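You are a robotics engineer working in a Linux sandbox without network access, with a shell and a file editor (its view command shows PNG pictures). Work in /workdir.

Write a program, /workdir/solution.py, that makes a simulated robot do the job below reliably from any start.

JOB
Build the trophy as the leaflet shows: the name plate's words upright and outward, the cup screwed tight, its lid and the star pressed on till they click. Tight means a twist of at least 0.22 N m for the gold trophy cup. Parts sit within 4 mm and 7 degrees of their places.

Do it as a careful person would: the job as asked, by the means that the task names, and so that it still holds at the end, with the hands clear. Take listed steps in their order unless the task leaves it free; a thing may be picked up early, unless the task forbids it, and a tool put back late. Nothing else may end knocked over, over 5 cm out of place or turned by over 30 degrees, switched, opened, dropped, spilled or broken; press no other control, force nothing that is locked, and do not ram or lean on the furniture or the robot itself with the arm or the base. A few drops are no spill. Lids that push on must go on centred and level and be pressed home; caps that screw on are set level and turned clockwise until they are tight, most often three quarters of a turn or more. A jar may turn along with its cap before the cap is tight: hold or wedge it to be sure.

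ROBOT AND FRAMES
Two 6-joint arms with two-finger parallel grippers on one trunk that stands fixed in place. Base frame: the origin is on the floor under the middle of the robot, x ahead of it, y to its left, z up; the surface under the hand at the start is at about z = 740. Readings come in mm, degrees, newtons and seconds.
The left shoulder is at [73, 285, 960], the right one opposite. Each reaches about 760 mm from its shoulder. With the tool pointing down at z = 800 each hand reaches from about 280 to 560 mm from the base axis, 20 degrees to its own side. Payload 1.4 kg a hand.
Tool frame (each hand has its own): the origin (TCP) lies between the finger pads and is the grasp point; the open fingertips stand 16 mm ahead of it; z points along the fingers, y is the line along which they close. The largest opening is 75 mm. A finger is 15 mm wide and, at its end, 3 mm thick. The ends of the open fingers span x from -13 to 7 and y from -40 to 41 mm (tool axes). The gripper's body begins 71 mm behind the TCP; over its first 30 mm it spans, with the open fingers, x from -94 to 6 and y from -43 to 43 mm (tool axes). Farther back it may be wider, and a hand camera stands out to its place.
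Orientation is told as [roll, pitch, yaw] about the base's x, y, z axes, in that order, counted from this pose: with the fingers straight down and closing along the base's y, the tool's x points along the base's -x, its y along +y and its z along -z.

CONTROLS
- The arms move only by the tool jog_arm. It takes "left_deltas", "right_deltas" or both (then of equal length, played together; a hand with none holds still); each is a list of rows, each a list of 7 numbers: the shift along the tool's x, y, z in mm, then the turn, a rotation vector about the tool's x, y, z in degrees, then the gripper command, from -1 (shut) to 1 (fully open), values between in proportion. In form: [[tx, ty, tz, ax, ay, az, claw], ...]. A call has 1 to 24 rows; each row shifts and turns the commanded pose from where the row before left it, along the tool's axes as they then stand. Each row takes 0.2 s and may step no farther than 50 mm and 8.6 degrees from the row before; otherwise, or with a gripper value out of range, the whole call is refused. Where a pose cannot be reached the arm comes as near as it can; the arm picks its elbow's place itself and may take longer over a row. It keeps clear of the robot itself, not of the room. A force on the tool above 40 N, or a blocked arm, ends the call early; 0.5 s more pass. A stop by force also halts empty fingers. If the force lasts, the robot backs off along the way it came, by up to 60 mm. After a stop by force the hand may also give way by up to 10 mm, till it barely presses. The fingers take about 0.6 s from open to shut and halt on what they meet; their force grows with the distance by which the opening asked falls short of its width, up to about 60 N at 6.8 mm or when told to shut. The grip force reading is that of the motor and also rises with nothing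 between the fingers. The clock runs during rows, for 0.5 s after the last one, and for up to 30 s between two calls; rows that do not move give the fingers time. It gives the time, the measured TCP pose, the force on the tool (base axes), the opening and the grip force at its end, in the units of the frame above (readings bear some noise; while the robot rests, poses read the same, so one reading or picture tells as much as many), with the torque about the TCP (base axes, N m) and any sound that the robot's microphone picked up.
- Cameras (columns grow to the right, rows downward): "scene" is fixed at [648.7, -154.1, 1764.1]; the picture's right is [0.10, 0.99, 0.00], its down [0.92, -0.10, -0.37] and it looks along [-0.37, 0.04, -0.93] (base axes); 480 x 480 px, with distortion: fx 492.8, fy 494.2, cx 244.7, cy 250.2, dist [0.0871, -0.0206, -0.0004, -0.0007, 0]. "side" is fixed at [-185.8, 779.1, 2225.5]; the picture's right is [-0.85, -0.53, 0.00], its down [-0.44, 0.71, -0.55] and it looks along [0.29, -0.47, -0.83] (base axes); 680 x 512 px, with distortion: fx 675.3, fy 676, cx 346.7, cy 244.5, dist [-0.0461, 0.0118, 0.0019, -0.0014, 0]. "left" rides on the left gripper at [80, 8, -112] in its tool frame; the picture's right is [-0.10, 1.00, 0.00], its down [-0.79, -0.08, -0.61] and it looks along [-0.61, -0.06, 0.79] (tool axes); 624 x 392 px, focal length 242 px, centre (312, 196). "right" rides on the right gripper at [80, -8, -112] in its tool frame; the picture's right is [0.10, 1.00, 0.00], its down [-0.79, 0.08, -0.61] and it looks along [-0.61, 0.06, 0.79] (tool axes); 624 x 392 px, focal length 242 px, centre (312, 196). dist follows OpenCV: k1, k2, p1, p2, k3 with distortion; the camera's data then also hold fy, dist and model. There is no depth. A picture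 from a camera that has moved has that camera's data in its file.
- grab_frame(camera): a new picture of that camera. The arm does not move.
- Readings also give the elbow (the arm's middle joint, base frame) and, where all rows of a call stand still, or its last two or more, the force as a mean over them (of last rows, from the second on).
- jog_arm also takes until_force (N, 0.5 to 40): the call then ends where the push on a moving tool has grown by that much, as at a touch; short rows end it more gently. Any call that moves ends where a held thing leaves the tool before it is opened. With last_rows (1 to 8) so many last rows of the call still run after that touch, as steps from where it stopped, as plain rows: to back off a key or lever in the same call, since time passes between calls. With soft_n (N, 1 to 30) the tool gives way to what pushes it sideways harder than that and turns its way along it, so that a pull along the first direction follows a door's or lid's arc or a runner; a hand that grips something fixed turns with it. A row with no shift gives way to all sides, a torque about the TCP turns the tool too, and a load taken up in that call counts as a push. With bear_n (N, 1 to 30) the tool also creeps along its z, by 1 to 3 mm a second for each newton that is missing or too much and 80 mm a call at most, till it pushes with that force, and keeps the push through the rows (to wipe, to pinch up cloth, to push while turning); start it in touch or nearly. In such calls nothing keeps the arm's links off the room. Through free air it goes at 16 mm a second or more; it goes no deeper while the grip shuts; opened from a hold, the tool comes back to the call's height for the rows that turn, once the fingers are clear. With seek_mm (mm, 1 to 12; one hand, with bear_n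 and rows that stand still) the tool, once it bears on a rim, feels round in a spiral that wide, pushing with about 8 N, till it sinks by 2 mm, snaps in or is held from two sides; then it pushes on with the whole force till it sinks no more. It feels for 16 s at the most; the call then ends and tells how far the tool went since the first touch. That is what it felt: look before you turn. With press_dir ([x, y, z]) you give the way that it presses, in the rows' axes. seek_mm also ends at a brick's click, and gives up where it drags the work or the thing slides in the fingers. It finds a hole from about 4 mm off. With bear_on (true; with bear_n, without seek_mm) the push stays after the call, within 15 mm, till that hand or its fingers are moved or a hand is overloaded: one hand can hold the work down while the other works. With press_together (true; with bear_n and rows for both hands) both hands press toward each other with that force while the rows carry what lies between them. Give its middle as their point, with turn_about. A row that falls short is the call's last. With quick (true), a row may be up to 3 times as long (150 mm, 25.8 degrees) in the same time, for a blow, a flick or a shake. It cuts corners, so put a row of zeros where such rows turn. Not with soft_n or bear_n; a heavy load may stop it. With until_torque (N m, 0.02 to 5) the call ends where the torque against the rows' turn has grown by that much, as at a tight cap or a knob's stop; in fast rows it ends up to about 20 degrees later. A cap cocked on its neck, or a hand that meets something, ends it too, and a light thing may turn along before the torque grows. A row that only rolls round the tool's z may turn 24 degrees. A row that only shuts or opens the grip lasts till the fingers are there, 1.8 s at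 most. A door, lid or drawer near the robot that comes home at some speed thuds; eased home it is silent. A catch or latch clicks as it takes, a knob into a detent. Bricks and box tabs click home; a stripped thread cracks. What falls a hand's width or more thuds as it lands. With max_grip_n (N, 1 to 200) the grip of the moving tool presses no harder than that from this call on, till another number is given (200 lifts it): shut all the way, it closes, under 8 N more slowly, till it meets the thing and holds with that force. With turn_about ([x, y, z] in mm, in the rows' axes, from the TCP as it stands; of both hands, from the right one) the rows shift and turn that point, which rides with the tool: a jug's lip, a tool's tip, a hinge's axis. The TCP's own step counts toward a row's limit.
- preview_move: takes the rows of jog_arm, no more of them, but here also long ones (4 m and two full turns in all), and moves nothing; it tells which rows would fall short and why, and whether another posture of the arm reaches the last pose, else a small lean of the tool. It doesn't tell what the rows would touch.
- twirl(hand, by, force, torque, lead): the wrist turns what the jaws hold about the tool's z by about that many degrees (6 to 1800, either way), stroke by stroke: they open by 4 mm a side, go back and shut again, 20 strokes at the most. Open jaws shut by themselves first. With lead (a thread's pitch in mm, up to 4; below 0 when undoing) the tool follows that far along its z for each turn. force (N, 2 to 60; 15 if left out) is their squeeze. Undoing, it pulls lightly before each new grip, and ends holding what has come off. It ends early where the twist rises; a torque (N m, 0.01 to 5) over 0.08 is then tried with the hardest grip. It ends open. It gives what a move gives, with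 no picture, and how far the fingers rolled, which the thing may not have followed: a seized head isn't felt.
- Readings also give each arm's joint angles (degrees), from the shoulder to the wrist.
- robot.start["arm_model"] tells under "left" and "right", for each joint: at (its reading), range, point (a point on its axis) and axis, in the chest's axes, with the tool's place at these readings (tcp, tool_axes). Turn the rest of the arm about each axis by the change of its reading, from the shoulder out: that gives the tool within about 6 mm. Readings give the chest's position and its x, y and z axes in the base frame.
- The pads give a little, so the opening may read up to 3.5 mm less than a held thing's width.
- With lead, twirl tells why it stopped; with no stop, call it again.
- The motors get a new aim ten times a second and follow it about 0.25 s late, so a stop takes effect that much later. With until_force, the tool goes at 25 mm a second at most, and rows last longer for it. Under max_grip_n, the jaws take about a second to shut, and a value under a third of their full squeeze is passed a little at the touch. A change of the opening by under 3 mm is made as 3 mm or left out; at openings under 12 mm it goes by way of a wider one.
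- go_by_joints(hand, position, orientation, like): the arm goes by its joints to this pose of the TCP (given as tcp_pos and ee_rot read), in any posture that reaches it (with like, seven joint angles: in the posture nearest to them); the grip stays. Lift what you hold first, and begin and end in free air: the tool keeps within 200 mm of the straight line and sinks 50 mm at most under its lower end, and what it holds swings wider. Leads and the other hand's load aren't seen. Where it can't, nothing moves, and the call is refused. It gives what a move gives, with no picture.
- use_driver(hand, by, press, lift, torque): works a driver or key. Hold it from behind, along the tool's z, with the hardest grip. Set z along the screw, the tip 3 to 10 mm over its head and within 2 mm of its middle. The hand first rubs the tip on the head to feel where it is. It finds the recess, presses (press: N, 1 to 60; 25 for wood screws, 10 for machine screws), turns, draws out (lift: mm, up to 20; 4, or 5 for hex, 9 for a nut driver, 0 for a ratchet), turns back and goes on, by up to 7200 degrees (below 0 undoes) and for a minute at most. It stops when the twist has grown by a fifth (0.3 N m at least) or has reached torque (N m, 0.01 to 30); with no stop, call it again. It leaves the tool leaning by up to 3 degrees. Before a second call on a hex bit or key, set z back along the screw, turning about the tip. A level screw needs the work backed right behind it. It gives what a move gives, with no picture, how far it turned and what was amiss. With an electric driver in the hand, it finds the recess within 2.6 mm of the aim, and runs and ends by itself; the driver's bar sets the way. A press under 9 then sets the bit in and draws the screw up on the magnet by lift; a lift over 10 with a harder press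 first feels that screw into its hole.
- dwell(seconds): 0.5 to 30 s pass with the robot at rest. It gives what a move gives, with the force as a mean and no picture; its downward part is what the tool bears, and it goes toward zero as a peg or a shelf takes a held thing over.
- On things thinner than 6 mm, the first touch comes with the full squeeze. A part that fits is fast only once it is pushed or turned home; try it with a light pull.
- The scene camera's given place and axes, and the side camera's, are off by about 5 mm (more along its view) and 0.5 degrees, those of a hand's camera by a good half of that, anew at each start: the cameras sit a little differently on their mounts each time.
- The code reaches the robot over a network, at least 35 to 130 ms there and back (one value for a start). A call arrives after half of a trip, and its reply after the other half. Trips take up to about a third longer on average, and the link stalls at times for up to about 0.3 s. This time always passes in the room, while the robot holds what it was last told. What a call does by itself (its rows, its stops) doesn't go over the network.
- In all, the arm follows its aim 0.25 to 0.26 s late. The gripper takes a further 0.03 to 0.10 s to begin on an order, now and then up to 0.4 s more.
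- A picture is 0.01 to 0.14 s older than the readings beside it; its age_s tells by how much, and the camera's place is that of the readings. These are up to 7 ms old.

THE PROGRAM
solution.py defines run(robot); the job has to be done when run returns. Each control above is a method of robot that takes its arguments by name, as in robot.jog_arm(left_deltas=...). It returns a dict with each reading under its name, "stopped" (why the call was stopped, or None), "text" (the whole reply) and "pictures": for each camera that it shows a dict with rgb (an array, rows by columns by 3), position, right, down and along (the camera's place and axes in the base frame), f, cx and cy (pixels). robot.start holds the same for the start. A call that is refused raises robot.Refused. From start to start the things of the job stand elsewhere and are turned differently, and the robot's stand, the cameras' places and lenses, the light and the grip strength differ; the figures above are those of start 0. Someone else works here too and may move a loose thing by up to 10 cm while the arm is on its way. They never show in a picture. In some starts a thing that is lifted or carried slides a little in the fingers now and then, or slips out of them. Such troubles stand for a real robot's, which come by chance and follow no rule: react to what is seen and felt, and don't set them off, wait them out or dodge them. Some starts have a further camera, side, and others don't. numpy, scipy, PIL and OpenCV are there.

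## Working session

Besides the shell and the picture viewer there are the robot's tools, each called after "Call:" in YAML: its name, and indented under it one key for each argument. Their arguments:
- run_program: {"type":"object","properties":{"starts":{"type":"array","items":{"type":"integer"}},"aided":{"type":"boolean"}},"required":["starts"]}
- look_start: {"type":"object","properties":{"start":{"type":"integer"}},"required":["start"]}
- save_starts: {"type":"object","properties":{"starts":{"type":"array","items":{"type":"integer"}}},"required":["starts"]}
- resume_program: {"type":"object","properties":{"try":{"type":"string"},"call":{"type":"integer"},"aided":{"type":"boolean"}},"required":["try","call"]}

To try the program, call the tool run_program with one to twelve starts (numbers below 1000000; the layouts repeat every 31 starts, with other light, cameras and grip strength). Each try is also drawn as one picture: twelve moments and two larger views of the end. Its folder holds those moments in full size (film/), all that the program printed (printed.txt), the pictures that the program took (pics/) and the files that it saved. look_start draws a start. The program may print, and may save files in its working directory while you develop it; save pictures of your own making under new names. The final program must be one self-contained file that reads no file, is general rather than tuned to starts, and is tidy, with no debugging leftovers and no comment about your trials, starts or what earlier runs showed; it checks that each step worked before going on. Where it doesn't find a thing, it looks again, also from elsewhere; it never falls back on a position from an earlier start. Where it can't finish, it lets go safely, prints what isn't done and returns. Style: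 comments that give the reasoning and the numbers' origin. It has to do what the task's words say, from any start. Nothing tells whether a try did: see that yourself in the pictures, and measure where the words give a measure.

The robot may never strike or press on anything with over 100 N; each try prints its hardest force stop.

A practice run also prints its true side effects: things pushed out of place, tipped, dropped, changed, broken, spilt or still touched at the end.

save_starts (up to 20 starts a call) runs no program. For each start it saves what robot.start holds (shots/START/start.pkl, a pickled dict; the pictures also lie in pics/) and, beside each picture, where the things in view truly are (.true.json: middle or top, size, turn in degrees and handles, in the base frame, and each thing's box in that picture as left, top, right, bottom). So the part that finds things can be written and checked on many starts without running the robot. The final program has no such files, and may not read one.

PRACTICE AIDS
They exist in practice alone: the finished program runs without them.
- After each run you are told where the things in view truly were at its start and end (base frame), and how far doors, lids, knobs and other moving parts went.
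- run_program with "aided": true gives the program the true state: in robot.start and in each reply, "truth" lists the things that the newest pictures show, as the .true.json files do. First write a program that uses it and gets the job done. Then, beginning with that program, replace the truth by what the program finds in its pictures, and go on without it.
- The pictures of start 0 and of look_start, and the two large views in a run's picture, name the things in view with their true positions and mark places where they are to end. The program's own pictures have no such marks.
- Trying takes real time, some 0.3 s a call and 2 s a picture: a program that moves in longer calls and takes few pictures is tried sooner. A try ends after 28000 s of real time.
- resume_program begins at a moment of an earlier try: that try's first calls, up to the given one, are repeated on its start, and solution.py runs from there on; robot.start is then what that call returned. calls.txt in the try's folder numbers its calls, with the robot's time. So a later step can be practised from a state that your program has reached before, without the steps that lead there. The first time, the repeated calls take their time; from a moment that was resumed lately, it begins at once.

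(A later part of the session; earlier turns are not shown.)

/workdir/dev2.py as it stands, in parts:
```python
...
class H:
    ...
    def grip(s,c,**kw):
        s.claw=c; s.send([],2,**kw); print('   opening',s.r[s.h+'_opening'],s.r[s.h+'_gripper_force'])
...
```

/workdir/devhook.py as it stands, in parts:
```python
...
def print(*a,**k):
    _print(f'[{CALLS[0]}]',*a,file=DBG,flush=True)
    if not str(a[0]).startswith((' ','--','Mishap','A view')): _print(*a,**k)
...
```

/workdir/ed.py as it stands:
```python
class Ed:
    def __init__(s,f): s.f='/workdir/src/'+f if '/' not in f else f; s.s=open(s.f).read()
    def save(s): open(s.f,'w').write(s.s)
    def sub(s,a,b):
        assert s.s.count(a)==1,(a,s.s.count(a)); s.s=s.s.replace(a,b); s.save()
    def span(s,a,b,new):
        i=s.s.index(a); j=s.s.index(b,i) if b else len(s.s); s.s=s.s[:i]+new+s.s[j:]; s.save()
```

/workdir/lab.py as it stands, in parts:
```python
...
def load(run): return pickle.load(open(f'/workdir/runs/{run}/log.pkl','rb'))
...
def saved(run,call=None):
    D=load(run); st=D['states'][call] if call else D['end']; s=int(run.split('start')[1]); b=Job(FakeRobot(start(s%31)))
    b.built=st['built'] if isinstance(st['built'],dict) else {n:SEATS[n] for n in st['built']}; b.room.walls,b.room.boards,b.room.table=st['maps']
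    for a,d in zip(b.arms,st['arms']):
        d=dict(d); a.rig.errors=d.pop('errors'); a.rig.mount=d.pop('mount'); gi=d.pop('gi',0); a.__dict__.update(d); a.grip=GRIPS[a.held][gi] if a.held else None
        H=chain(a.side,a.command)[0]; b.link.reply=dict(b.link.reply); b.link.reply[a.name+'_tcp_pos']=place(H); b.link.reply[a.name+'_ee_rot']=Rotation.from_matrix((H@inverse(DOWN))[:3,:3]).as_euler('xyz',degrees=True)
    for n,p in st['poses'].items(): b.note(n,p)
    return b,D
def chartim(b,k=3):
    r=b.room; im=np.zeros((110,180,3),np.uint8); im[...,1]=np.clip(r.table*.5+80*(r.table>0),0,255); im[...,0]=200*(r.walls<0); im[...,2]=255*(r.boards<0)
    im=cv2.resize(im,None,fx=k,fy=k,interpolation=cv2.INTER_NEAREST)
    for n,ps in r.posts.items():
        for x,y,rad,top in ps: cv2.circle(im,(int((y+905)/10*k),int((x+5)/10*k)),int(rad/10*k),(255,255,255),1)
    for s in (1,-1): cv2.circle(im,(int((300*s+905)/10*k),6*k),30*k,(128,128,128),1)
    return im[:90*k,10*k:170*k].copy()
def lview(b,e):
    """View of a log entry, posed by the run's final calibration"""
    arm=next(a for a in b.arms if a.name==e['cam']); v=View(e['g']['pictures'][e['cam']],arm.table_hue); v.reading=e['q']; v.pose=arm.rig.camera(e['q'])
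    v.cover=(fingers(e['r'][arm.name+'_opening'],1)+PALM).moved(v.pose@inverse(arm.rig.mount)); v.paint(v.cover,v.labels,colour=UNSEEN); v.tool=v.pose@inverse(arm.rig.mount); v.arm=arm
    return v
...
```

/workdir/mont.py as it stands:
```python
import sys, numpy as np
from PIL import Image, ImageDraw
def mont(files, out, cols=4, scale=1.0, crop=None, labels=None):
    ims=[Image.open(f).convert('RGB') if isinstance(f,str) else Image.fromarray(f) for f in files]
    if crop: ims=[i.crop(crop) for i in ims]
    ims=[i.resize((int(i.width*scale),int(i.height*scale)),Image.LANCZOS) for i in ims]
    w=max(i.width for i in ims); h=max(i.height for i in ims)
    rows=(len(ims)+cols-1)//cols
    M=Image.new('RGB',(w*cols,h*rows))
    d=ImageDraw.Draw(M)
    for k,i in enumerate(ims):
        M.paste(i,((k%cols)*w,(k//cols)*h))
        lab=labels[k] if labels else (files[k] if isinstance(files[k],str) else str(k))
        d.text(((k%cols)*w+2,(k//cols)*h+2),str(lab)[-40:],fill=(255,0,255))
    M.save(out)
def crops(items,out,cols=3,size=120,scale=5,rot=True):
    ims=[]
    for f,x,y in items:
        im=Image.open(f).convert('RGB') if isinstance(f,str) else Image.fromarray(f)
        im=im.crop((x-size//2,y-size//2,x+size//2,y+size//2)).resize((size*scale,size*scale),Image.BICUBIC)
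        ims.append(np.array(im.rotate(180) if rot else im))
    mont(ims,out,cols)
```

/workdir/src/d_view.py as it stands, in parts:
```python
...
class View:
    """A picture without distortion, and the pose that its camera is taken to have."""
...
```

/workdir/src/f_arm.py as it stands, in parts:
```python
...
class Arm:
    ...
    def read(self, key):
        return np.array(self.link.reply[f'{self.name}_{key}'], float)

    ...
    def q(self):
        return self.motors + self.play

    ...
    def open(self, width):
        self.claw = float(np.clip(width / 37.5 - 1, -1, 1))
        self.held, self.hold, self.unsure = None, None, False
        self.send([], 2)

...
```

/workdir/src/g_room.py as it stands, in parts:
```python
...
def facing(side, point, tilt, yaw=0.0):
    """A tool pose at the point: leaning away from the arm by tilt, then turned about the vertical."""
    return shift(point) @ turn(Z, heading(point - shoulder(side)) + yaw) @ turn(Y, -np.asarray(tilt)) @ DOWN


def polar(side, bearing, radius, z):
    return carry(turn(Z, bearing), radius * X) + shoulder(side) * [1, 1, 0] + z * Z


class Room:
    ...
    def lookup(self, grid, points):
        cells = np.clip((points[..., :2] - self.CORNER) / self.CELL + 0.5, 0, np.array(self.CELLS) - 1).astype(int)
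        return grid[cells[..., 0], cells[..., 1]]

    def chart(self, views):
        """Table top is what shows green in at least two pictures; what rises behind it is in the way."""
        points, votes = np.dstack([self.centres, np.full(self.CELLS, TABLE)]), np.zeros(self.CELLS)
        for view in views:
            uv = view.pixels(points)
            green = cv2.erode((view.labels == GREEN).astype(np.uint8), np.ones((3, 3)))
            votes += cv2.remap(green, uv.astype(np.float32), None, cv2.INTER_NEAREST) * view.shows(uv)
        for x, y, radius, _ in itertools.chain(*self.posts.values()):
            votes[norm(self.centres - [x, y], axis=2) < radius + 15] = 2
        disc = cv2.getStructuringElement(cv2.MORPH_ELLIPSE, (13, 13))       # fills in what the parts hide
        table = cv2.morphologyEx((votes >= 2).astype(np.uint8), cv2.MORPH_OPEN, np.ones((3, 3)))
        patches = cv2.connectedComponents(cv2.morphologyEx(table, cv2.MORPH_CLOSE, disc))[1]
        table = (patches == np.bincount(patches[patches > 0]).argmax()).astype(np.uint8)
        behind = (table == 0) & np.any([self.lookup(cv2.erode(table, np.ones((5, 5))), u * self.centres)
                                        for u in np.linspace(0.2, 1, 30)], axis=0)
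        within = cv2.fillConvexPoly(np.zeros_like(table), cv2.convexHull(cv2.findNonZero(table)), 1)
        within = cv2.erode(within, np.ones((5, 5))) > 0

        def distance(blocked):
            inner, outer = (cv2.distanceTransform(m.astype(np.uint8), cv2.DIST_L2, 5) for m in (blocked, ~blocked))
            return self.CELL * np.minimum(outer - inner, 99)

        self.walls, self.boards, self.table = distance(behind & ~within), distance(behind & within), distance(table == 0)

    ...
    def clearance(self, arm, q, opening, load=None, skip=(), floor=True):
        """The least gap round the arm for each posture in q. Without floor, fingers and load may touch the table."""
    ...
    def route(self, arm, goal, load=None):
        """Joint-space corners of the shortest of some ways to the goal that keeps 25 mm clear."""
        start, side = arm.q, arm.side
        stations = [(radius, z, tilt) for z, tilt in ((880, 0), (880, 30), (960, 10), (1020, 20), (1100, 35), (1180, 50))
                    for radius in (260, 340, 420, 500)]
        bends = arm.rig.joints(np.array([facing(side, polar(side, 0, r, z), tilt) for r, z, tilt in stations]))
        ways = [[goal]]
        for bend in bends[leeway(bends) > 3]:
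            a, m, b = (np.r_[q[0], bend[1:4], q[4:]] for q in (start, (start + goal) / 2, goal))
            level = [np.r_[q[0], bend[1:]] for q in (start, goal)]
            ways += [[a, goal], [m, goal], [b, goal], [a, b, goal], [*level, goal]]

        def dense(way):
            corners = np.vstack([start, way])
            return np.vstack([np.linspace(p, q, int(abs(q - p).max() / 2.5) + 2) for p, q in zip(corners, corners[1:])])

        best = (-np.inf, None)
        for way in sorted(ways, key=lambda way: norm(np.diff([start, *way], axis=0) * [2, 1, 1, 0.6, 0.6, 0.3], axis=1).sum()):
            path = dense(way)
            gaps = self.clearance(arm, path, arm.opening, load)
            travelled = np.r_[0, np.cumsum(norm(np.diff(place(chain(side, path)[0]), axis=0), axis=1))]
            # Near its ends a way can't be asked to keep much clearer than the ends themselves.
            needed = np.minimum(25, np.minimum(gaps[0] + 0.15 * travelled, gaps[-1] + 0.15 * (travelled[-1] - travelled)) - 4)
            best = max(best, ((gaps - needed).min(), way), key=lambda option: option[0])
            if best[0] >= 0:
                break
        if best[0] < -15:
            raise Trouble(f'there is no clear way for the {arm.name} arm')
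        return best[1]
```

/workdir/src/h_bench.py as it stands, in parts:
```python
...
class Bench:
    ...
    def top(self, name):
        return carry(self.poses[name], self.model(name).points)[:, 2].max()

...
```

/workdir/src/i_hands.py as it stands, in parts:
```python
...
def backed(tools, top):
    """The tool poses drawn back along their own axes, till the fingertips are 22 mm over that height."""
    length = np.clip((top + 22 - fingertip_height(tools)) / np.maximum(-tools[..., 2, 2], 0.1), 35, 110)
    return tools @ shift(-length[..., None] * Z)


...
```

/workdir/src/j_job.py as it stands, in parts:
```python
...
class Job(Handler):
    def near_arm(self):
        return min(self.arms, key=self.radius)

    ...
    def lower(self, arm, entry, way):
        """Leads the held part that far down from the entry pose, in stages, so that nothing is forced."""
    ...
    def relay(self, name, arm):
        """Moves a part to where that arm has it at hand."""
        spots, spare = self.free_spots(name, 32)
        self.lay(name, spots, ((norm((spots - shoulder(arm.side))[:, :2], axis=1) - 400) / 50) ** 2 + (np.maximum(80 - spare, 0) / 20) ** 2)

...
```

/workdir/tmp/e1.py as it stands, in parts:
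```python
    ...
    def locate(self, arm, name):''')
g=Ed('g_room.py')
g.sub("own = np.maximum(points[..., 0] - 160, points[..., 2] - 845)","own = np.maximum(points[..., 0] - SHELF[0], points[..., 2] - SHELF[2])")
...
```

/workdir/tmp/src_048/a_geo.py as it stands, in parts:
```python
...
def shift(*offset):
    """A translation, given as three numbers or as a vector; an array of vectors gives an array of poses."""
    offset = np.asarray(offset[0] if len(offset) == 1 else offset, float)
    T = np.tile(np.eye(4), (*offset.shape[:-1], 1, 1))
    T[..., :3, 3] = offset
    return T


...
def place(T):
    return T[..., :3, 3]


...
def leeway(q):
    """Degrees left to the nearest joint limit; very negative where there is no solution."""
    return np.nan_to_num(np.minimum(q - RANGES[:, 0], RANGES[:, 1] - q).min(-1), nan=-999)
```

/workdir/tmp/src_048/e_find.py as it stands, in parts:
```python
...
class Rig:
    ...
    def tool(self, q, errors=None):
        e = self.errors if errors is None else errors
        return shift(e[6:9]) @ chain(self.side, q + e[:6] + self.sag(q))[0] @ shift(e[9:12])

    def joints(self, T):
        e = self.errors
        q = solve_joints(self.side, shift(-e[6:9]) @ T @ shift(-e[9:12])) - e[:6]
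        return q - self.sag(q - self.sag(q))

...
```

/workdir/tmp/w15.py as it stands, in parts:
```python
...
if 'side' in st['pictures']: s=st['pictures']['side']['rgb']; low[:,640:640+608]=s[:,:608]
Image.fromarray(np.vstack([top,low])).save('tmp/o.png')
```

```bash
cd /workdir && cat > tmp/w17.py <<'E'
import sys; sys.path.insert(0,'/workdir')
from lab import *
b,D=saved('051_start7',706)
print({n:(place(T).round(),) for n,T in b.poses.items()}, b.room.posts['rod'])
arm=b.arms[1]; print(arm.q, place(arm.pose))
class Stop(Exception): pass
def fetch(name,plan):
    global P; P=plan; raise Stop
b.fetch=fetch
try: b.relay('star',b.near_arm().other)
except Stop: pass
print(P.arm.name,P.cost)
goal=backed(b.poses['star']@P.tool,b.top('star')); q=P.arm.rig.joints(goal); print(place(goal),goal[:3,2],goal[:3,0],q)
for op in (75,P.grip.width+24): print(b.room.clearance(P.arm,q,op), b.room.clearance(P.arm,q,op,skip=('rod',)), b.room.clearance(P.arm,P.arm.q,op))
for dz in range(0,300,30):
    qq=P.arm.rig.joints(shift(dz*Z)@goal); print(dz,leeway(qq),b.room.clearance(P.arm,qq,60))
E
python tmp/w17.py; sed -n 1,216p src/e_find.py
```

```text
{'stand': (array([692.,   8., 740.]),), 'star': (array([ 253., -240.,  748.]),), 'base': (array([ 283., -102.,  740.]),)} [(np.float64(282.94969465064014), np.float64(-101.73601871528092), 10, 909.0), (np.float64(282.94969465064014), np.float64(-101.73601871528092), 29, np.float64(982.0))]
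[ 51.25  51.29  50.97  77.13  89.1  -80.25] [391.04  42.55 892.33]
  move star right 0.6 [358.79  38.79 747.9 ] 135.0 105.5
right 0.5699230476245056
[ 255.14 -234.65  792.8 ] [ 0.06  0.16 -0.98] [-0.31 -0.93 -0.17] [ 21.8    3.07 149.04  20.76  82.   -47.85]
23.462494589127616 28.207599336023176 92.74032804805081
23.462494589127616 24.007753810632334 93.53898132456786
0 25.957712332085578 23.462494589127616
30 29.23802780534595 23.50108531076407
60 33.34394328647576 23.573939764260558
90 38.158612915392666 23.672909440719607
120 32.879790643082124 29.553294158853205
150 25.60666848459219 48.04904430595056
180 18.673990524292066 72.39179725440606
210 11.96347817380493 92.09453331330148
240 5.35144886420143 104.43357251428918
270 -1.3005705217136807 120.71190379887469


# ---------------------------------------------------------------------------------------------
# Finding things on the table, and measuring the arms' errors by them.
# ---------------------------------------------------------------------------------------------

KIT = ('base', 'rack', 'drum', 'dish', 'column', 'top', 'stem', 'cup', 'lid', 'star')
ROUND = KIT[2:-1]
STANDING = (10, 10, 10, 0.02, 0.02, 0.02)       # spreads for View.fit: a round part on the table
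TURNED = (10, 10, 10, 0.02, 0.02, 10)           # the same for a thing whose heading shows
SYMMETRY = {'base': 4, 'rack': 2, 'stand': 2, 'star': 5}      # headings with nearly the same outline


def merit(view, model, fit):
    """0 to 1: how well edges and colours together bear a fit out."""
    return np.sqrt(fit.support * view.likeness(model.moved(fit.pose)))


def sightings(view, name, model):
    """Tries the thing on every patch of its colour. Returns (merit, pose) pairs."""
    rest, folds = resting(name), SYMMETRY.get(name, 0)
    # The first piece is a thing's body; a half-built trophy is best told by its blue column.
    body = Model(model.pieces[0], *(pair for pair in model.pieces[1:] if pair[0].colour == BLUE)).moved(rest)
    patch = Model(body.pieces[-1])
    found = []
    for middle, area, long_axis in view.blobs([patch.pieces[0][0].colour]):
        spot = view.on_level(middle, TABLE + patch.middle[2]) - patch.middle * Z
        if norm(spot - place(view.pose)) > 1600:
            continue
        yaws = np.arange(0, 360 / folds, 12) if folds else [0]
        if folds == 2:
            yaws = [heading(np.subtract(*view.on_level([middle + long_axis, middle], TABLE)))]
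        guesses = [shift(spot) @ turn(Z, yaw) for yaw in yaws]
        outline = cv2.convexHull(view.pixels(carry(guesses[0], patch.points)).astype(np.float32))
        if not 0.3 < area / max(cv2.contourArea(outline), 1) < 1.8:
            continue
        guess = max(guesses, key=lambda T: view.likeness(body.moved(T)))
        if view.likeness(body.moved(guess)) < 0.35:
            continue
        spread = TURNED if folds else STANDING
        fit = view.fit(body if folds else model, guess, spread, 7)
        if folds:
            poses = [fit.pose @ turn(Z, 360 * k / folds) @ rest for k in range(folds)]
            fits = [view.fit(model, T, spread) for T in poses]
            fit = max(fits, key=lambda f: merit(view, model, f))
        found.append((merit(view, model, fit), on_table(view, model, fit.pose, rest)))
    return found


def on_table(view, model, T, rest):
    """Slides a fitted pose along the line of sight till the thing rests on the table."""
    way = carry(T, model.middle) - place(view.pose)
    return shift(way * (TABLE + rest[2, 3] - T[2, 3]) / way[2]) @ T


def identify(seen, taken=()):
    """The pose of each thing, by vote over its sightings (name: list). No two share a spot, nor one of those taken."""
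    names, spots, votes = list(seen), list(taken), []
    for name in names:
        for score, T in seen[name]:
            middle = carry(T, MODELS[name].middle)[:2]
            k = next((k for k, spot in enumerate(spots) if norm(spot - middle) < 25), len(spots))
            if score > 0.5 and k >= len(taken):
                spots += [middle] * (k == len(spots))
                votes.append((name, k, score ** 4, T))
    tally = np.zeros((len(names), len(spots)))
    for name, k, weight, _ in votes:
        tally[names.index(name), k] += weight
    poses = {}
    for row, k in zip(*linear_sum_assignment(-tally)):
        own = [(weight, T) for name, spot, weight, T in votes if (name, spot) == (names[row], k)]
        if tally[row, k] > 0.4:
            poses[names[row]] = max((T for _, T in own), key=lambda T: sum(
                weight * np.exp(-norm(place(T) - place(U)) / 5 - norm(rotvec(T @ inverse(U))) / 10) for weight, U in own))
    return poses


class Rig:
    """Where an arm's tool and camera truly are, given the joint angles that it reads.

    The errors are six joint offsets, a shift of the shoulder, a shift of the tool and a turn of
    the camera. Their spreads follow the job sheet: 2 to 6 degrees, mostly in the wrist.
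    """

    SPREAD = np.r_[1.5, 1.5, 1.5, 5, 3, 3, [15] * 3, [0.5] * 3, [0.3] * 3]
    SAG = np.array([0, 0.4, 0.3, 0.9, 2.4, 0]) / 300    # degrees per mm of the hand's lever, measured

    def __init__(self, side):
        self.side, self.mount, self.errors = side, MOUNTS[side], np.zeros(len(self.SPREAD))

    def sag(self, q):
        tool, places, axes = chain(self.side, q)
        weight_at = place(tool @ shift(-44, 0, -90))
        return self.SAG * (np.cross(axes, weight_at[..., None, :] - places) @ -Z)

    def tool(self, q, errors=None):
        e = self.errors if errors is None else errors
        return shift(e[6:9]) @ chain(self.side, q + e[:6] + self.sag(q))[0] @ shift(e[9:12])

    def joints(self, T):
        e = self.errors
        q = solve_joints(self.side, shift(-e[6:9]) @ T @ shift(-e[9:12])) - e[:6]
        return q - self.sag(q - self.sag(q))

    def camera(self, q, errors=None):
        e = self.errors if errors is None else errors
        return self.tool(q, e) @ twist(e[12:]) @ self.mount

    def measure_mount(self, views):
        """The open fingers show where the camera sits (about 3 mm and 0.3 degrees off its drawing)."""
        views = [view.posed(MOUNTS[self.side]) for view in views]
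        for view in views:
            view.cover = PALM
        poses = np.array([view.fit(fingers(75), np.eye(4), [3] * 3 + [0.3] * 3, 14).pose for view in views])
        self.mount = inverse(shift(np.median(place(poses), 0)) @ twist(np.median(rotvec(poses), 0))) @ MOUNTS[self.side]


def adjust(rigs, marks, spread, pictures, tolerance):
    """One robust step of bundle adjustment on the rigs' errors and the marks' places.

    marks: (present places, expected places); spread: of the expected ones, per axis.
    pictures: (rig, joint angles, [(mark's index, its place in the camera frame, covariance)]).
    Each picture is also allowed its own 1 mm and 0.15 degrees, for sag and play in the joints.
    """
    places, expected = marks
    n = len(Rig.SPREAD)
    state = np.concatenate([rig.errors for rig in rigs] + [(places - expected).ravel()])
    H = np.diag(1 / np.concatenate([Rig.SPREAD] * len(rigs) + [spread] * len(places)) ** 2.0)
    g = -H @ state
    for rig, q, seen in pictures:
        if not seen:
            continue
        index, points, covariances = (np.array(column) for column in zip(*seen))
        C, first = rig.camera(q), n * rigs.index(rig)
        world = carry(C, points)
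        misfit = world - places[index]
        J = np.zeros((len(seen), 3, len(state)))
        for k, nudge in enumerate(np.eye(n) * 0.01):
            J[:, :, first + k] = (carry(rig.camera(q, rig.errors + nudge), points) - world) / 0.01
        play = np.vstack([np.c_[np.eye(3), np.radians(0.15) * np.cross(np.eye(3), p - place(C))] for p in world])
        S = play @ play.T
        for k, covariance in enumerate(C[:3, :3] @ covariances @ C[:3, :3].T):
            rows = slice(3 * k, 3 * k + 3)
            J[k, :, n * len(rigs) + 3 * index[k]:][:, :3] = -np.eye(3)
            distance = misfit[k] @ np.linalg.solve(covariance + tolerance ** 2 * np.eye(3), misfit[k])
            S[rows, rows] += covariance * (1 + distance) ** 2
        J = J.reshape(-1, len(state))
        weighted = np.linalg.solve(S, J).T
        H, g = H + weighted @ J, g - weighted @ misfit.ravel()
    step = np.linalg.solve(H, g)
    for k, rig in enumerate(rigs):
        rig.errors = rig.errors + step[n * k:n * k + n]
    places += step[n * len(rigs):].reshape(-1, 3)


def small_blobs(view):
    """Middles (pixels) of the patches that have the size of a part, from the stem to the base."""
    found = []
    for middle, area, _ in view.blobs([GREY, GOLD, RED, BLUE]):
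        distance = norm(view.on_level(middle, TABLE) - place(view.pose))
        if 300 < area * (distance / view.f) ** 2 < 20000 and distance < 1600:
            found.append(middle)
    return np.reshape(found, (-1, 2))


def align_roughly(rig, views, marks):
    """Brings a hand's pictures into line with the marks that the fixed camera has found."""
    pairs = [(view, small_blobs(view)) for view in views]
    pairs = [(view, view.posed(np.eye(4)).rays(blobs)) for view, blobs in pairs if len(blobs)]
    wrists = np.mgrid[-10:10.1:2, -8:8.1:2, -8:8.1:2].reshape(3, -1).T
    score = np.zeros(len(wrists))
    for view, rays in pairs:
        C = inverse(rig.camera(view.reading + np.c_[0 * wrists, wrists]))
        ways = marks @ C[:, :3, :3].transpose(0, 2, 1) + place(C)[:, None]
        cosines = (ways / norm(ways, axis=2, keepdims=True) @ rays.T).max(1)
        score += np.exp((cosines - 1) / np.radians(2.5) ** 2).sum(1)
    rig.errors[3:6] += wrists[score.argmax()]
    places = marks.copy()
    for tolerance in (20, 20, 15, 10, 7, 5, 5):
        pictures = []
        for view, rays in pairs:
            ways = carry(inverse(rig.camera(view.reading)), places)
            nearest = (ways / norm(ways, axis=1, keepdims=True) @ rays.T).argmax(0)
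            pictures.append((rig, view.reading, [(k, ray * norm(ways[k]), 16 * np.eye(3) + 1e5 * np.outer(ray, ray))
                                                 for k, ray in zip(nearest, rays)]))
        adjust([rig], (places, marks), [6, 6, 10], pictures, tolerance)


def calibrate(surveys, poses):
    """Refines the rigs and the things' poses by the edges in all pictures; surveys: {rig: views}."""
    names = list(poses)
    expected = np.array([carry(poses[name], MODELS[name].middle) for name in names])
    places = expected.copy()
    for reach in (8, 3):
        pictures, turns = [], {name: [0.0] for name in names}
        for rig, views in surveys.items():
            for view in views:
                view, seen = view.posed(rig.camera(view.reading)), []
                for k, name in enumerate(names):
                    model, R = MODELS[name], view.pose[:3, :3]
                    others = sum((MODELS[other].moved(poses[other]) for other in names if other != name and
                                  norm(place(poses[other]) - places[k]) < 150), Model())
                    fit = view.fit(model, poses[name], TURNED if name in SYMMETRY else STANDING, reach, others)
                    if merit(view, model, fit) > 0.55:
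                        point = carry(inverse(view.pose) @ fit.pose, model.middle)
                        # Blur may make a small thing look a few percent larger or smaller: nearer or farther.
                        covariance = R.T @ np.linalg.inv(fit.information[:3, :3] + 1e-4 * np.eye(3)) @ R
                        seen.append((k, point, covariance + 0.04 ** 2 * np.outer(point, point) + 0.1 * np.eye(3)))
                        turns[name].append(rotvec(fit.pose @ inverse(poses[name]))[2])
                pictures.append((rig, view.reading, seen))
        for tolerance in (6, 3, 2, 2):
            adjust(list(surveys), (places, expected), [50, 50, 0.3], pictures, tolerance)
        for k, name in enumerate(names):
            T = turn(Z, np.median(turns[name])) @ poses[name]
            poses[name] = shift((places[k] - carry(T, MODELS[name].middle)) * [1, 1, 0]) @ T
    return pictures
```

```bash
cd /workdir && python - <<'E'
from ed import Ed
e=Ed('g_room.py')
e.sub('''            ways += [[a, goal], [m, goal], [b, goal], [a, b, goal], [*level, goal]]
''','''            ways += [[a, goal], [m, goal], [b, goal], [a, b, goal], [*level, goal]]
        # Beside something tall, the hand has to go straight up first or come straight down.
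        lifts = arm.rig.joints(shift(np.outer([60, 120, 180], Z)) @ arm.rig.tool(np.array([start, goal]))[:, None])
        up, down = (q[leeway(q) > 3][-1:] for q in lifts)
        ways += [[*first, *way[:-1], *last, goal] for way in ways for first, last in ((up, ()), ((), down), (up, down))]
''')
e.span("        behind = (table == 0)","        def distance(",'''        # Walls may stand anywhere round the table but between it and the robot; what stands within its outline is lower.
        robot = ((np.array([[0, -450], [0, 450]]) - self.CORNER) / self.CELL).astype(np.int32)[:, None, ::-1]
        within, free = (cv2.fillConvexPoly(np.zeros_like(table), cv2.convexHull(points), 1)
                        for points in (cv2.findNonZero(table), np.vstack([cv2.findNonZero(table), robot])))
        behind = (table == 0) & np.any([self.lookup(cv2.erode(table, np.ones((5, 5))), u * self.centres)
                                        for u in np.linspace(0.2, 1, 30)], axis=0)
        within = cv2.erode(within, np.ones((5, 5))) > 0

''')
e.sub("distance(behind & ~within), distance(behind & within), distance(table == 0)","(distance(blocked) for blocked in (behind & ~within | (free == 0), behind & within, table == 0))")
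E
cat >> tmp/w17.py <<'E'
t=time.time(); print(b.room.route(P.arm,q), time.time()-t)
E
python tmp/w17.py | tail -3
cat > tmp/w18.py <<'E'
import sys; sys.path.insert(0,'/workdir')
from lab import *
from PIL import Image
ims=[]; done=set()
for d in sorted(glob.glob('/workdir/runs/05[01]_start*')+glob.glob('/workdir/runs/04[68]_start*'))[::-1]:
    run=d.split('/')[-1]; s=int(run.split('start')[1])
    if s in done: continue
    D=load(run)
    if not D['states']: continue
    done.add(s); c=min(D['states']); b,D=saved(run,c)
    vs=[View(e['g']['pictures']['scene']) if e['cam']=='scene' else lview(b,e) for e in D['log'] if e['call']<=c]
    b.room.chart(vs); im=chartim(b,2); cv2.putText(im,str(s),(2,14),0,.5,(255,255,255)); ims.append(im)
ims+=[0*ims[0]]*(-len(ims)%4)
Image.fromarray(np.vstack([np.hstack(ims[i:i+4]) for i in range(0,len(ims),4)])).save('tmp/o.png')
E
python tmp/w18.py
```

```text
210 11.96347817380493 92.09453331330148
240 5.35144886420143 104.43357251428918
270 -1.3005705217136807 120.71190379887469Traceback (most recent call last):
  File "/workdir/tmp/w17.py", line 17, in <module>
    t=time.time(); print(b.room.route(P.arm,q), time.time()-t)
                         ~~~~~~~~~~~~^^^^^^^^^
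  File "/workdir/src/g_room.py", line 149, in route
    raise Trouble(f'there is no clear way for the {arm.name} arm')
lab.Trouble: there is no clear way for the right arm
```

View /workdir/tmp/o.png

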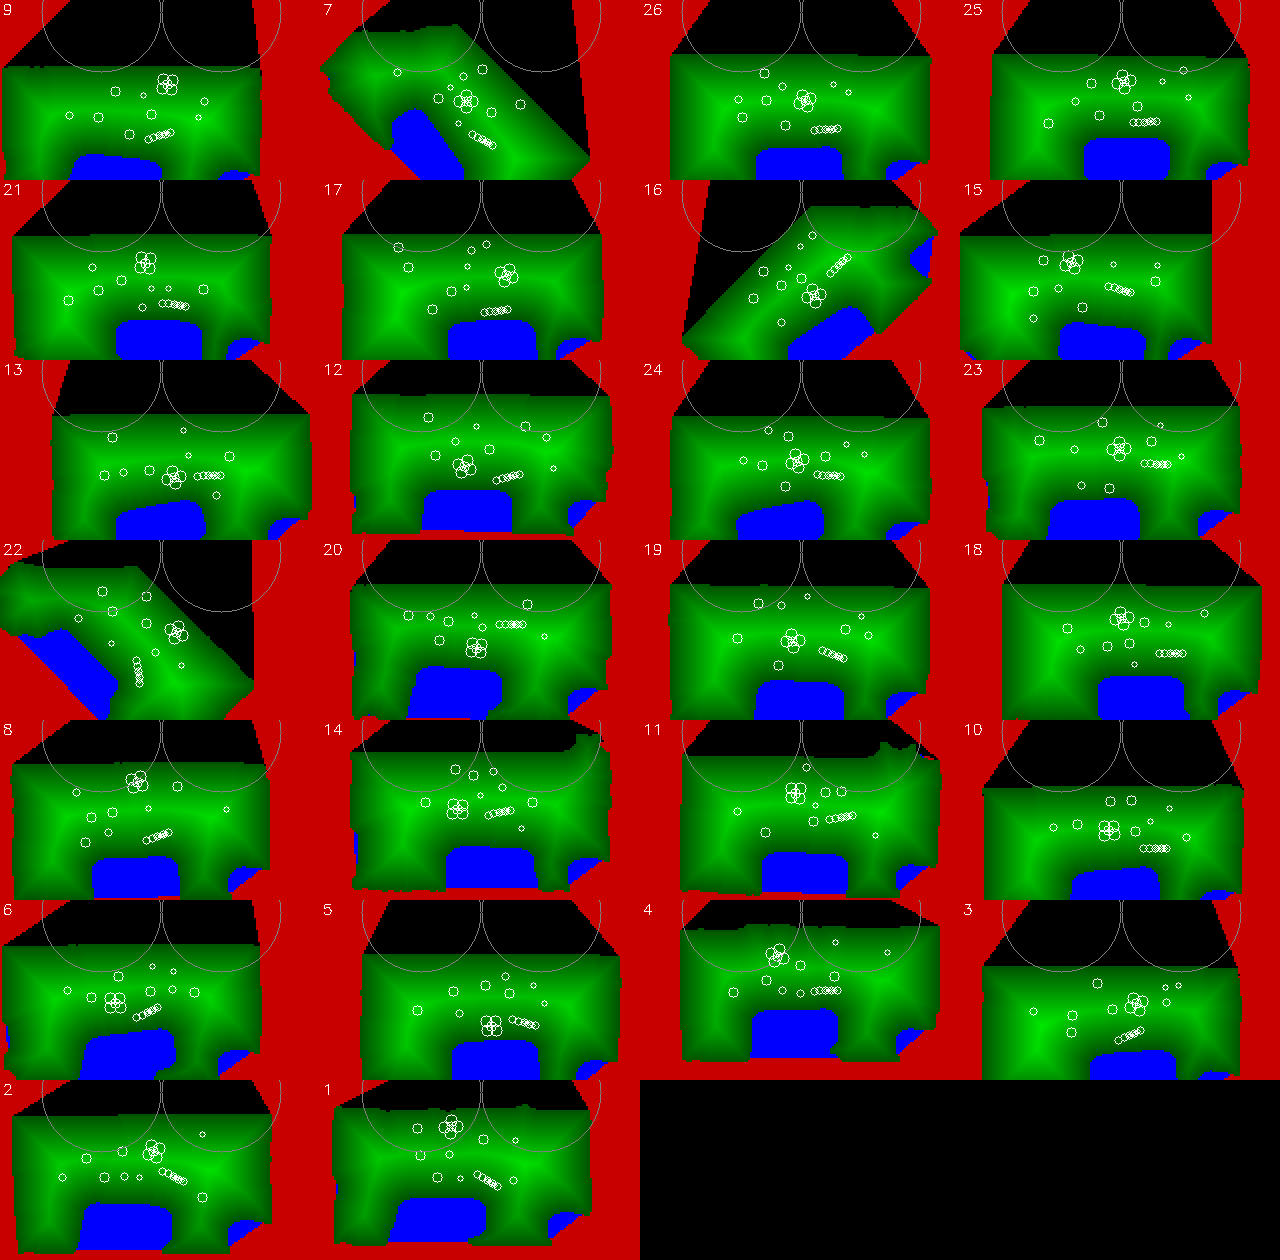

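```bash
cd /workdir && sed -i 's/np.array(\[\[0, -450\], \[0, 450\]\])/np.array([[0, -520], [0, 520]])/' src/g_room.py && python - <<'E'
s=open('/workdir/tmp/w17.py').read()
s=s[:s.index('for dz in')]+'''
arm=P.arm; print(list(b.room.posts), b.room.posts.get('unknown'))
lifts = arm.rig.joints(shift(np.outer([60, 120, 180], Z)) @ arm.rig.tool(np.array([arm.q, q]))[:, None]); print(lifts, leeway(lifts))
print('other', place(arm.other.pose), arm.other.q)
for dz in range(0,240,30):
    qq=arm.rig.joints(shift(dz*Z)@arm.pose); print(dz,leeway(qq),b.room.clearance(arm,qq,75))
for r,z,t in ((260,1020,20),(340,1020,20),(260,1100,35),(340,1100,35),(420,1100,35),(260,1180,50),(340,1180,50)):
    bend=arm.rig.joints(facing(-1,polar(-1,0,r,z),t)); 
    way=np.array([arm.q,np.r_[arm.q[0],bend[1:]],np.r_[q[0],bend[1:]],q])
    print(r,z,leeway(bend),[round(b.room.clearance(arm,np.linspace(p,k,30),75).min()) for p,k in zip(way,way[1:])])
'''
open('/workdir/tmp/w17.py','w').write(s)
E
python tmp/w17.py | tail -32
```

```text
{'stand': (array([692.,   8., 740.]),), 'star': (array([ 253., -240.,  748.]),), 'base': (array([ 283., -102.,  740.]),)} [(np.float64(282.94969465064014), np.float64(-101.73601871528092), 10, 909.0), (np.float64(282.94969465064014), np.float64(-101.73601871528092), 29, np.float64(982.0))]
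[ 51.25  51.29  50.97  77.13  89.1  -80.25] [391.04  42.55 892.33]
  move star right 0.6 [358.79  38.79 747.9 ] 135.0 105.5
right 0.5699230476245056
[ 255.14 -234.65  792.8 ] [ 0.06  0.16 -0.98] [-0.31 -0.93 -0.17] [ 21.8    3.07 149.04  20.76  82.   -47.85]
23.462494589127616 28.207599336023176 92.74032804805081
23.462494589127616 24.007753810632334 93.53898132456786
['stand', 'star', 'base', 'rod'] None
[[[ 51.25  56.93  26.54  95.94  89.1  -80.25]
  [   nan    nan    nan    nan    nan    nan]
  [   nan    nan    nan    nan    nan    nan]]

 [[ 21.8   -7.95 141.66  39.11  82.   -47.85]
  [ 21.8  -13.73 131.4   55.12  82.   -47.85]
  [ 21.8  -15.37 118.83  69.33  82.   -47.85]]] [[  -7.94 -999.   -999.  ]
 [  33.34   32.88   18.67]]
other [ 307.55  398.42 1073.18] [-23.25 -12.06  95.56  69.8   86.07   0.21]
0 10.870805600423083 92.73999918053467
30 3.1459684376982153 92.2727803896703
60 -7.939603219099098 84.62909113452758
90 -999.0 214.61200701482494
120 -999.0 214.61200701482494
150 -999.0 214.61200701482494
180 -999.0 214.61200701482494
210 -999.0 214.61200701482494
260 1020 23.26250857274802 [23, 25, -5]
340 1020 24.419260254303147 [29, 28, -7]
260 1100 21.017430485533325 [57, 105, -7]
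340 1100 25.095702927816127 [73, 107, -8]
420 1100 23.496050243450185 [84, 143, -8]
260 1180 21.36369134460027 [77, 177, -8]
340 1180 27.270154052383283 [81, 189, -8]
```

```bash
cd /workdir && python - <<'E'
from ed import Ed
e=Ed('g_room.py')
e.sub("up, down = (q[leeway(q) > 3][-1:] for q in lifts)","up, down = (q[leeway(q) > 3] for q in lifts)")
e.sub("[[*first, *way[:-1], *last, goal] for way in ways for first, last in ((up, ()), ((), down), (up, down))]","[[*first, *way[:-1], *last[::-1], goal] for way in ways for first, last in ((up, ()), ((), down), (up, down))]")
E
echo 't=time.time(); print(np.array(b.room.route(P.arm,q)), time.time()-t)' >> tmp/w17.py; python tmp/w17.py | tail -8; cat src/d_view.py
```

```text
420 1100 23.496050243450185 [84, 143, -8]
260 1180 21.36369134460027 [77, 177, -8]
340 1180 27.270154052383283 [81, 189, -8]
[[ 36.52   5.28  90.19  63.58  85.55 -64.05]
 [ 21.8  -15.37 118.83  69.33  82.   -47.85]
 [ 21.8  -13.73 131.4   55.12  82.   -47.85]
 [ 21.8   -7.95 141.66  39.11  82.   -47.85]
 [ 21.8    3.07 149.04  20.76  82.   -47.85]] 2.4800989627838135


# ---------------------------------------------------------------------------------------------
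# Pictures: colour classes, and the fit of a model's edges.
# ---------------------------------------------------------------------------------------------

UNSEEN = 5                                      # class of the pixels that the hand itself covers


def camera_pose(picture):
    axes = np.c_[picture['right'], picture['down'], picture['along']]
    return shift(picture['position']) @ twist(Rotation.from_matrix(axes).as_rotvec(degrees=True))


class View:
    """A picture without distortion, and the pose that its camera is taken to have."""

    def __init__(self, picture, table_hue=None):
        self.f, self.centre = picture['f'], np.array([picture['cx'], picture['cy']]) - 0.5
        self.pose, self.cover, self.reading = camera_pose(picture), Model(), None
        rgb = picture['rgb']
        if 'dist' in picture:
            ideal = np.array([[self.f, 0, self.centre[0]], [0, self.f, self.centre[1]], [0, 0, 1]])
            lens = ideal.copy()
            lens[1, 1] = picture['fy']
            rgb = cv2.undistort(rgb, lens, np.array(picture['dist']), None, ideal)
        self.rgb, self.size = rgb.astype(np.float32), np.array(rgb.shape[1::-1])
        # Log ratios of the channels are the same in light and shade. Counted from the table's own
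        # ratios, they don't depend on a camera's colour cast either.
        log = np.log(cv2.GaussianBlur(self.rgb, (0, 0), 0.7) + 8)
        hue = log[..., 1:2] - log[..., ::2]
        if table_hue is None:
            table_hue = np.median(hue[(hue[..., 0] > 0) & (hue.sum(2) > 0.27) & (log.mean(2) > 4)], axis=0)
        self.table_hue = table_hue
        over_red, over_blue = np.moveaxis(hue - table_hue, 2, 0)
        self.labels = np.select(
            [(abs(over_red) < 0.075) & (abs(over_blue) < 0.13) & (log.mean(2) > 3.6),
             (over_red < -0.65) & (over_blue < -0.5 * over_red - 0.3),
             (over_blue < -0.5) & (over_red > 0.1),
             over_blue - 0.7 * over_red > 0.26],
            [GREEN, RED, BLUE, GOLD], GREY).astype(np.uint8)
        # Edges are looked for in brightness and, with more weight, in hue: shadows have none.
        log = np.log(self.rgb + 20)
        self.tones = np.dstack([log.mean(2), 2 * (log[..., 1] - log[..., 0]), 1.2 * (log[..., 1] - log[..., 2])])

    def posed(self, pose):
        """The same picture, in a frame in which its camera has that pose."""
        view = copy.copy(self)
        view.pose, view.cover = pose, self.cover.moved(pose @ inverse(self.pose))
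        return view

    def pixels(self, points):
        P = carry(inverse(self.pose), points)
        return P[..., :2] / np.maximum(P[..., 2:], 1e-3) * self.f + self.centre

    def shows(self, pixels, border=3):
        return ((pixels > border) & (pixels < self.size - 1 - border)).all(-1)

    def rays(self, pixels):
        flat = (np.asarray(pixels) - self.centre) / self.f
        ways = np.concatenate([flat, np.ones_like(flat[..., :1])], -1) @ self.pose[:3, :3].T
        return ways / norm(ways, axis=-1, keepdims=True)

    def on_level(self, pixels, z):
        ways = self.rays(pixels)
        return place(self.pose) + ways * (z - self.pose[2, 3]) / np.minimum(ways[..., 2:], -1e-3)

    def paint(self, model, canvas, corner=(0, 0), colour=None):
        """Draws the model's pieces, the farthest first, in their colour classes."""
        patches = [(piece.colour, carry(T, P)) for piece, T in model.pieces for P in piece.patches]
        for own, P in sorted(patches, key=lambda patch: -norm(patch[1].mean(0) - place(self.pose))):
            outline = cv2.convexHull(np.clip((self.pixels(P) - corner) * 8, -3e4, 3e4).astype(np.int32))
            cv2.fillConvexPoly(canvas, outline, int(own if colour is None else colour), shift=3)
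        return canvas

    def blobs(self, colours):
        """Middle (pixels), area and long axis of each patch of these colour classes."""
        mask = cv2.morphologyEx(np.isin(self.labels, colours).astype(np.uint8), cv2.MORPH_OPEN, np.ones((3, 3)))
        found = []
        for outline in cv2.findContours(mask, cv2.RETR_CCOMP, cv2.CHAIN_APPROX_NONE)[0]:
            m = cv2.moments(outline)
            if m['m00'] > 15 and cv2.contourArea(outline, oriented=True) < 0:
                slope = 0.5 * np.arctan2(2 * m['mu11'], m['mu20'] - m['mu02'])
                found.append((np.array([m['m10'], m['m01']]) / m['m00'], m['m00'] + len(outline) / 2,
                              np.array([np.cos(slope), np.sin(slope)])))
        return found

    def likeness(self, model):
        """0 to 1: the overlap of the model's colours with the picture's, close around the model."""
        uv = self.pixels(model.points)
        low, high = np.maximum(uv.min(0) - 6, 0).astype(int), np.minimum(uv.max(0) + 7, self.size).astype(int)
        if (high - low < 8).any():
            return 0.0
        seen = self.labels[low[1]:high[1], low[0]:high[0]]
        drawn = self.paint(model, np.zeros(seen.shape, np.uint8), low)
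        near = (cv2.dilate(drawn, np.ones((9, 9))) > 0) & (seen != UNSEEN)
        pairs = [(drawn > 0, seen > 0)] + [(drawn == c, seen == c) for c in {p.colour for p, _ in model.pieces}]
        if (near & (drawn > 0)).sum() < 40:
            return 0.0
        return np.mean([((a & b & near).sum() + 5) / (((a | b) & near).sum() + 5) for a, b in pairs])

    def contour(self, model, T, cover):
        """The edges of the model at pose T that show in this picture, about 2.5 pixels apart."""
        eye = carry(inverse(T), place(self.pose))
        E = model.edges(eye, 2.5 * norm(eye - model.middle) / self.f)
        E = E[self.shows(self.pixels(carry(T, E[:, :3])))]
        return E[~cover.hides(carry(T, E[:, :3]), place(self.pose))]

    def normals(self, E, T):
        points = carry(T, E[:, :3])
        uv = self.pixels(points)
        along = self.pixels(points + 0.2 * E[:, 3:6] @ T[:3, :3].T) - uv
        return points, uv, along[:, ::-1] * [-1, 1] / (norm(along, axis=1, keepdims=True) + 1e-9)

    def profiles(self, image, uv, normals, steps):
        """The image across each edge point, as a mean over three pixels along the edge."""
        grid = uv[:, None] + normals[:, None] * steps[:, None]
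        along = normals[:, None, ::-1] * [-1, 1]
        return np.mean([cv2.remap(image, (grid + k * along).astype(np.float32), None, cv2.INTER_CUBIC,
                                  borderMode=cv2.BORDER_REPLICATE) for k in (-1, 0, 1)], axis=0)

    def nearest_edges(self, uv, normals, reach):
        """Offset of the likeliest edge along each normal, and its strength from 0 to 1."""
        steps = np.arange(-reach - 2, reach + 2.01, 0.5)
        slope, plain = (norm(P[:, 2:] - P[:, :-2], axis=2) for P in
                        (self.profiles(image, uv, normals, steps) for image in (self.tones, self.rgb)))
        steps, rows = steps[1:-1], np.arange(len(uv))
        peak = (slope[:, 2:-2] >= slope[:, 1:-3]) & (slope[:, 2:-2] > slope[:, 3:-1])
        merit = peak * np.minimum(slope, 0.2 + 0.2 * slope)[:, 2:-2] * np.exp(-(steps[2:-2] / reach) ** 2)
        k = merit.argmax(1) + 2
        strength = np.clip((slope[rows, k] - 0.03) / 0.1, 0, 1) * peak[rows, k - 2]
        # The logarithm shifts an edge to its dark side, so its exact place is taken from plain values.
        k += np.argmax([plain[rows, k + d] for d in (-1, 0, 1)], axis=0) - 1
        a, b, c = (plain[rows, k + d] for d in (-1, 0, 1))
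        return steps[k] + np.clip(0.25 * (a - c) / np.minimum(a - 2 * b + c, -1e-6), -0.25, 0.25), strength

    def best_shift(self, uv, normals, weights, reach):
        """The shift in whole pixels that lays the most edge points on edges of their own direction."""
        low = np.floor(uv.min(0)) - reach - 3
        size = (np.ceil(uv.max(0)) + reach + 4 - low).astype(int)
        tones = cv2.warpAffine(self.tones, np.c_[np.eye(2), -low], tuple(size), borderMode=cv2.BORDER_REPLICATE)
        gy, gx = np.gradient(cv2.GaussianBlur(tones, (0, 0), 0.8), axis=(0, 1))
        xx, xy, yy = (gx * gx).sum(2), (gx * gy).sum(2), (gy * gy).sum(2)
        shifts = np.mgrid[-reach:reach + 1, -reach:reach + 1].reshape(2, -1).T
        u, v = np.moveaxis(np.round(uv - low).astype(int) + shifts[:, None], 2, 0)
        nx, ny = normals.T
        across = np.maximum(nx * nx * xx[v, u] + 2 * nx * ny * xy[v, u] + ny * ny * yy[v, u], 0)
        response = np.sqrt(across) - np.sqrt(np.maximum(xx[v, u] + yy[v, u] - across, 0))
        merit = np.tanh(np.maximum(response, 0) / 0.08) @ weights
        return shifts[np.argmax(merit * (1 - 0.15 * (norm(shifts, axis=1) / reach) ** 2))]

    def fit(self, model, guess, spread, reach=0, cover=None, pivot=None):
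        """Fits the model's edges to the picture's.

        spread: how far the guess may be off, as three shifts of the pivot (the model's middle, unless
        given) and three turns about it. reach: pixels to search for the whole model first. Returns a Fit.
        """
        cover = self.cover if cover is None else self.cover + cover
        prior = np.diag(1 / np.square(np.asarray(spread, float)))
        pivot, T, state = carry(guess, model.middle if pivot is None else pivot), guess, np.zeros(6)
        for band in ([0] if reach else []) + [4, 3, 2, 2, 1.5, 1.5]:
            if band in (0, 4, 2):
                E = self.contour(model, T, cover)
                if len(E) < 12:
                    return Fit(guess, np.zeros((6, 6)), np.zeros((1, 2)), np.ones(1), np.zeros(1))
            points, uv, normals = self.normals(E, T)
            if band:
                offsets, strength = self.nearest_edges(uv, normals, band)
            else:
                offsets, strength = normals @ self.best_shift(uv, normals, E[:, 6], reach), 1.0
            P = carry(inverse(self.pose), points)
            slope = np.c_[normals, -(normals * P[:, :2]).sum(1) / P[:, 2]] * self.f / P[:, 2:] @ self.pose[:3, :3].T
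            J = np.c_[slope, np.radians(np.cross(points - pivot - state[:3], slope))]
            step = np.zeros(6)
            for _ in range(4):
                # Neighbouring points share their errors, so each counts as if it were off by a pixel.
                weights = E[:, 6] * strength / (1 + ((offsets - J @ step) / (band / 3 or 99)) ** 2)
                information = J.T @ (J * weights[:, None])
                step = np.linalg.solve(information + prior, J.T @ (weights * offsets) - prior @ state)
            state += step
            T = shift(state[:3]) @ about(pivot, twist(state[3:])) @ guess
        return Fit(T, information, uv, E[:, 6], strength * np.exp(-((offsets - J @ step) / 0.9) ** 2))


class Fit:
    """A fitted pose, its information matrix, and for each edge point: pixel, weight, and agreement from 0 to 1."""

    def __init__(self, pose, information, pixels, weights, agreement):
        self.pose, self.information = pose, information
        self.pixels, self.weights, self.agreement = pixels, weights, agreement
        self.support = np.average(agreement, weights=weights)
```

```bash
cd /workdir && sed -n 1,161p src/b_shapes.py | grep -v "^\s*$" | sed -n 1,75p; grep -n "^def \|^[A-Z_, ]* =" src/a_geo.py
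```

```text
# ---------------------------------------------------------------------------------------------
# Shapes. Each piece tells what lies inside it, which edges it offers to an eye (points,
# tangents, weights) and which point sets make up its outline.
# ---------------------------------------------------------------------------------------------
GREEN, GREY, GOLD, RED, BLUE = range(5)         # colour classes; GOLD takes in wood, GREY black and white
SKIN = 0.15                                     # an edge must not be hidden by its own surface
def circle(radius, z, count):
    a = np.linspace(0, 2 * np.pi, count, endpoint=False)
    return np.c_[radius * np.cos(a), radius * np.sin(a), np.full(count, z)]
def segment(a, b, step, weight):
    count = int(norm(b - a) / step + 0.5)
    u = (np.arange(count)[:, None] + 0.5) / max(count, 1)
    return np.c_[a + u * (b - a), np.tile(np.r_[b - a, weight], (count, 1))]
class Lathe:
    """A turned piece: outer and bore are (radius, z) profiles, rings its crisp circular edges.
    Polished flanks mirror the table, so that their outline is faint; flank is its weight.
    """
    def __init__(self, colour, outer, bore=(), rings=(), flank=1.0):
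        self.colour, self.rings, self.flank = colour, rings, flank
        self.outer, self.bore = np.array(outer, float), np.array(bore, float).reshape(-1, 2)
        self.patches = [np.vstack([circle(*a, 20), circle(*b, 20)]) for a, b in zip(outer, outer[1:])]
    def inside(self, P):
        r, z = np.hypot(P[..., 0], P[..., 1]), P[..., 2]
        solid = r < np.interp(z, self.outer[:, 1], self.outer[:, 0]) - SKIN
        if len(self.bore):
            solid &= r > np.interp(z, self.bore[:, 1], self.bore[:, 0], -1, -1) + SKIN
        return solid & (z > self.outer[0, 1] + SKIN) & (z < self.outer[-1, 1] - SKIN)
    def edges(self, eye, step):
        found = []
        for radius, z in self.rings:
            P = circle(radius, z, int(max(10, 2 * np.pi * radius / step)))
            found.append(np.c_[P, -P[:, 1], P[:, 0], 0 * P[:, 0], np.ones(len(P))])
        # The outline of the flanks: ring points where the surface turns away from the eye.
        reach, bearing = max(norm(eye[:2]), 1e-6), heading(eye)
        slopes = np.arctan2(*np.diff(self.outer, axis=0).T)
        def grazing(radius, z, slope):
            cosine = (radius + np.tan(slope) * (eye[2] - z)) / reach
            return np.degrees(np.arccos(np.clip(cosine, -1, 1)))
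        for a, b, slope in zip(self.outer, self.outer[1:], slopes):
            half = grazing(*a, slope)
            for sign in (-1, 1) if 0 < half < 180 else ():
                ends = carry(turn(Z, bearing + sign * half), [[a[0], 0, a[1]], [b[0], 0, b[1]]])
                found.append(segment(*ends, step, self.flank))
        for (radius, z), below, above in zip(self.outer, np.r_[np.pi / 2, slopes], np.r_[slopes, -np.pi / 2]):
            if below > above and (radius, z) not in self.rings:
                P = circle(radius, z, int(max(10, 2 * np.pi * radius / step)))
                off = abs(wrap(heading(P.T) - bearing))
                P = P[(off > grazing(radius, z, below)) & (off < grazing(radius, z, above))]
                found.append(np.c_[P, -P[:, 1], P[:, 0], 0 * P[:, 0], np.full(len(P), self.flank)])
        return np.vstack(found)
class Prism:
    """A polygon drawn out from z = low to z = high."""
    def __init__(self, colour, polygon, low, high, weight=1.0):
        self.colour, self.weight, self.low, self.high = colour, weight, low, high
        self.polygon = np.array(polygon, float)
        self.sides = list(zip(self.polygon, np.roll(self.polygon, -1, 0)))
        middle = self.polygon.mean(0)
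        self.patches = [np.array([[*p, z] for p in (a, b, middle) for z in (low, high)]) for a, b in self.sides]
    def inside(self, P):
        middle = self.polygon.mean(0)
        x, y = (P[..., k] + SKIN * np.sign(P[..., k] - middle[k]) for k in (0, 1))
        solid = np.zeros(x.shape, bool)
        for a, b in self.sides:
            if a[1] != b[1]:
                solid ^= ((a[1] > y) != (b[1] > y)) & (x < a[0] + (y - a[1]) * (b[0] - a[0]) / (b[1] - a[1]))
        return solid & (P[..., 2] > self.low + SKIN) & (P[..., 2] < self.high - SKIN)
    def edges(self, eye, step):
        lines = [(np.r_[a, z], np.r_[b, z]) for a, b in self.sides for z in (self.low, self.high)]
        lines += [(np.r_[a, self.low], np.r_[a, self.high]) for a in self.polygon]
        return np.vstack([segment(a, b, step, self.weight) for a, b in lines])
def box(colour, xs, ys, zs, weight=1.0):
    return Prism(colour, [(xs[i], ys[j]) for i, j in ((0, 0), (1, 0), (1, 1), (0, 1))], *zs, weight)
class Finger:
    """A finger that lies on the +y side of its pad's plane; rows are (z, least x, most x, thickness)."""
    colour = GREY
16:TABLE = 740.0                                   # height of the work top, from the job sheet
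17:X, Y, Z = np.eye(3)
18:DOWN = np.diag([-1.0, 1.0, -1.0, 1.0])          # the tool's axes at roll = pitch = yaw = 0
22:def shift(*offset):
25:    T = np.tile(np.eye(4), (*offset.shape[:-1], 1, 1))
30:def turn(axis, degrees):
33:    K = np.zeros((4, 4))
38:def twist(vector):
40:    T = np.eye(4)
45:def rotvec(T):
49:def inverse(T):
53:def place(T):
57:def carry(T, points):
61:def about(point, T):
66:def at(point, T):
68:    T = T.copy()
73:def between(A, B, part):
78:def heading(vector):
82:def angle(u, v):
86:def aligning(u, v):
92:def wrap(degrees, period=360):
102:RANGES = np.array([[-148, 173], [-88, 118], [22, 175], [-88, 88], [2, 178], [-118, 118]], float)
103:UPPER_ARM, FOREARM, WRIST_DROP = 264.0, np.array([245.0, 0, 60]), 74.0
104:WRIST_TO_TCP = np.array([-44.0, 0, -166.3])
107:def shoulder(side):
111:def chain(side, q):
118:        T = T @ shift(offset) @ turn(axis, degrees)
124:def solve_joints(side, T):
129:    M = turn(Z, -azimuth) @ flange
142:def leeway(q):
```

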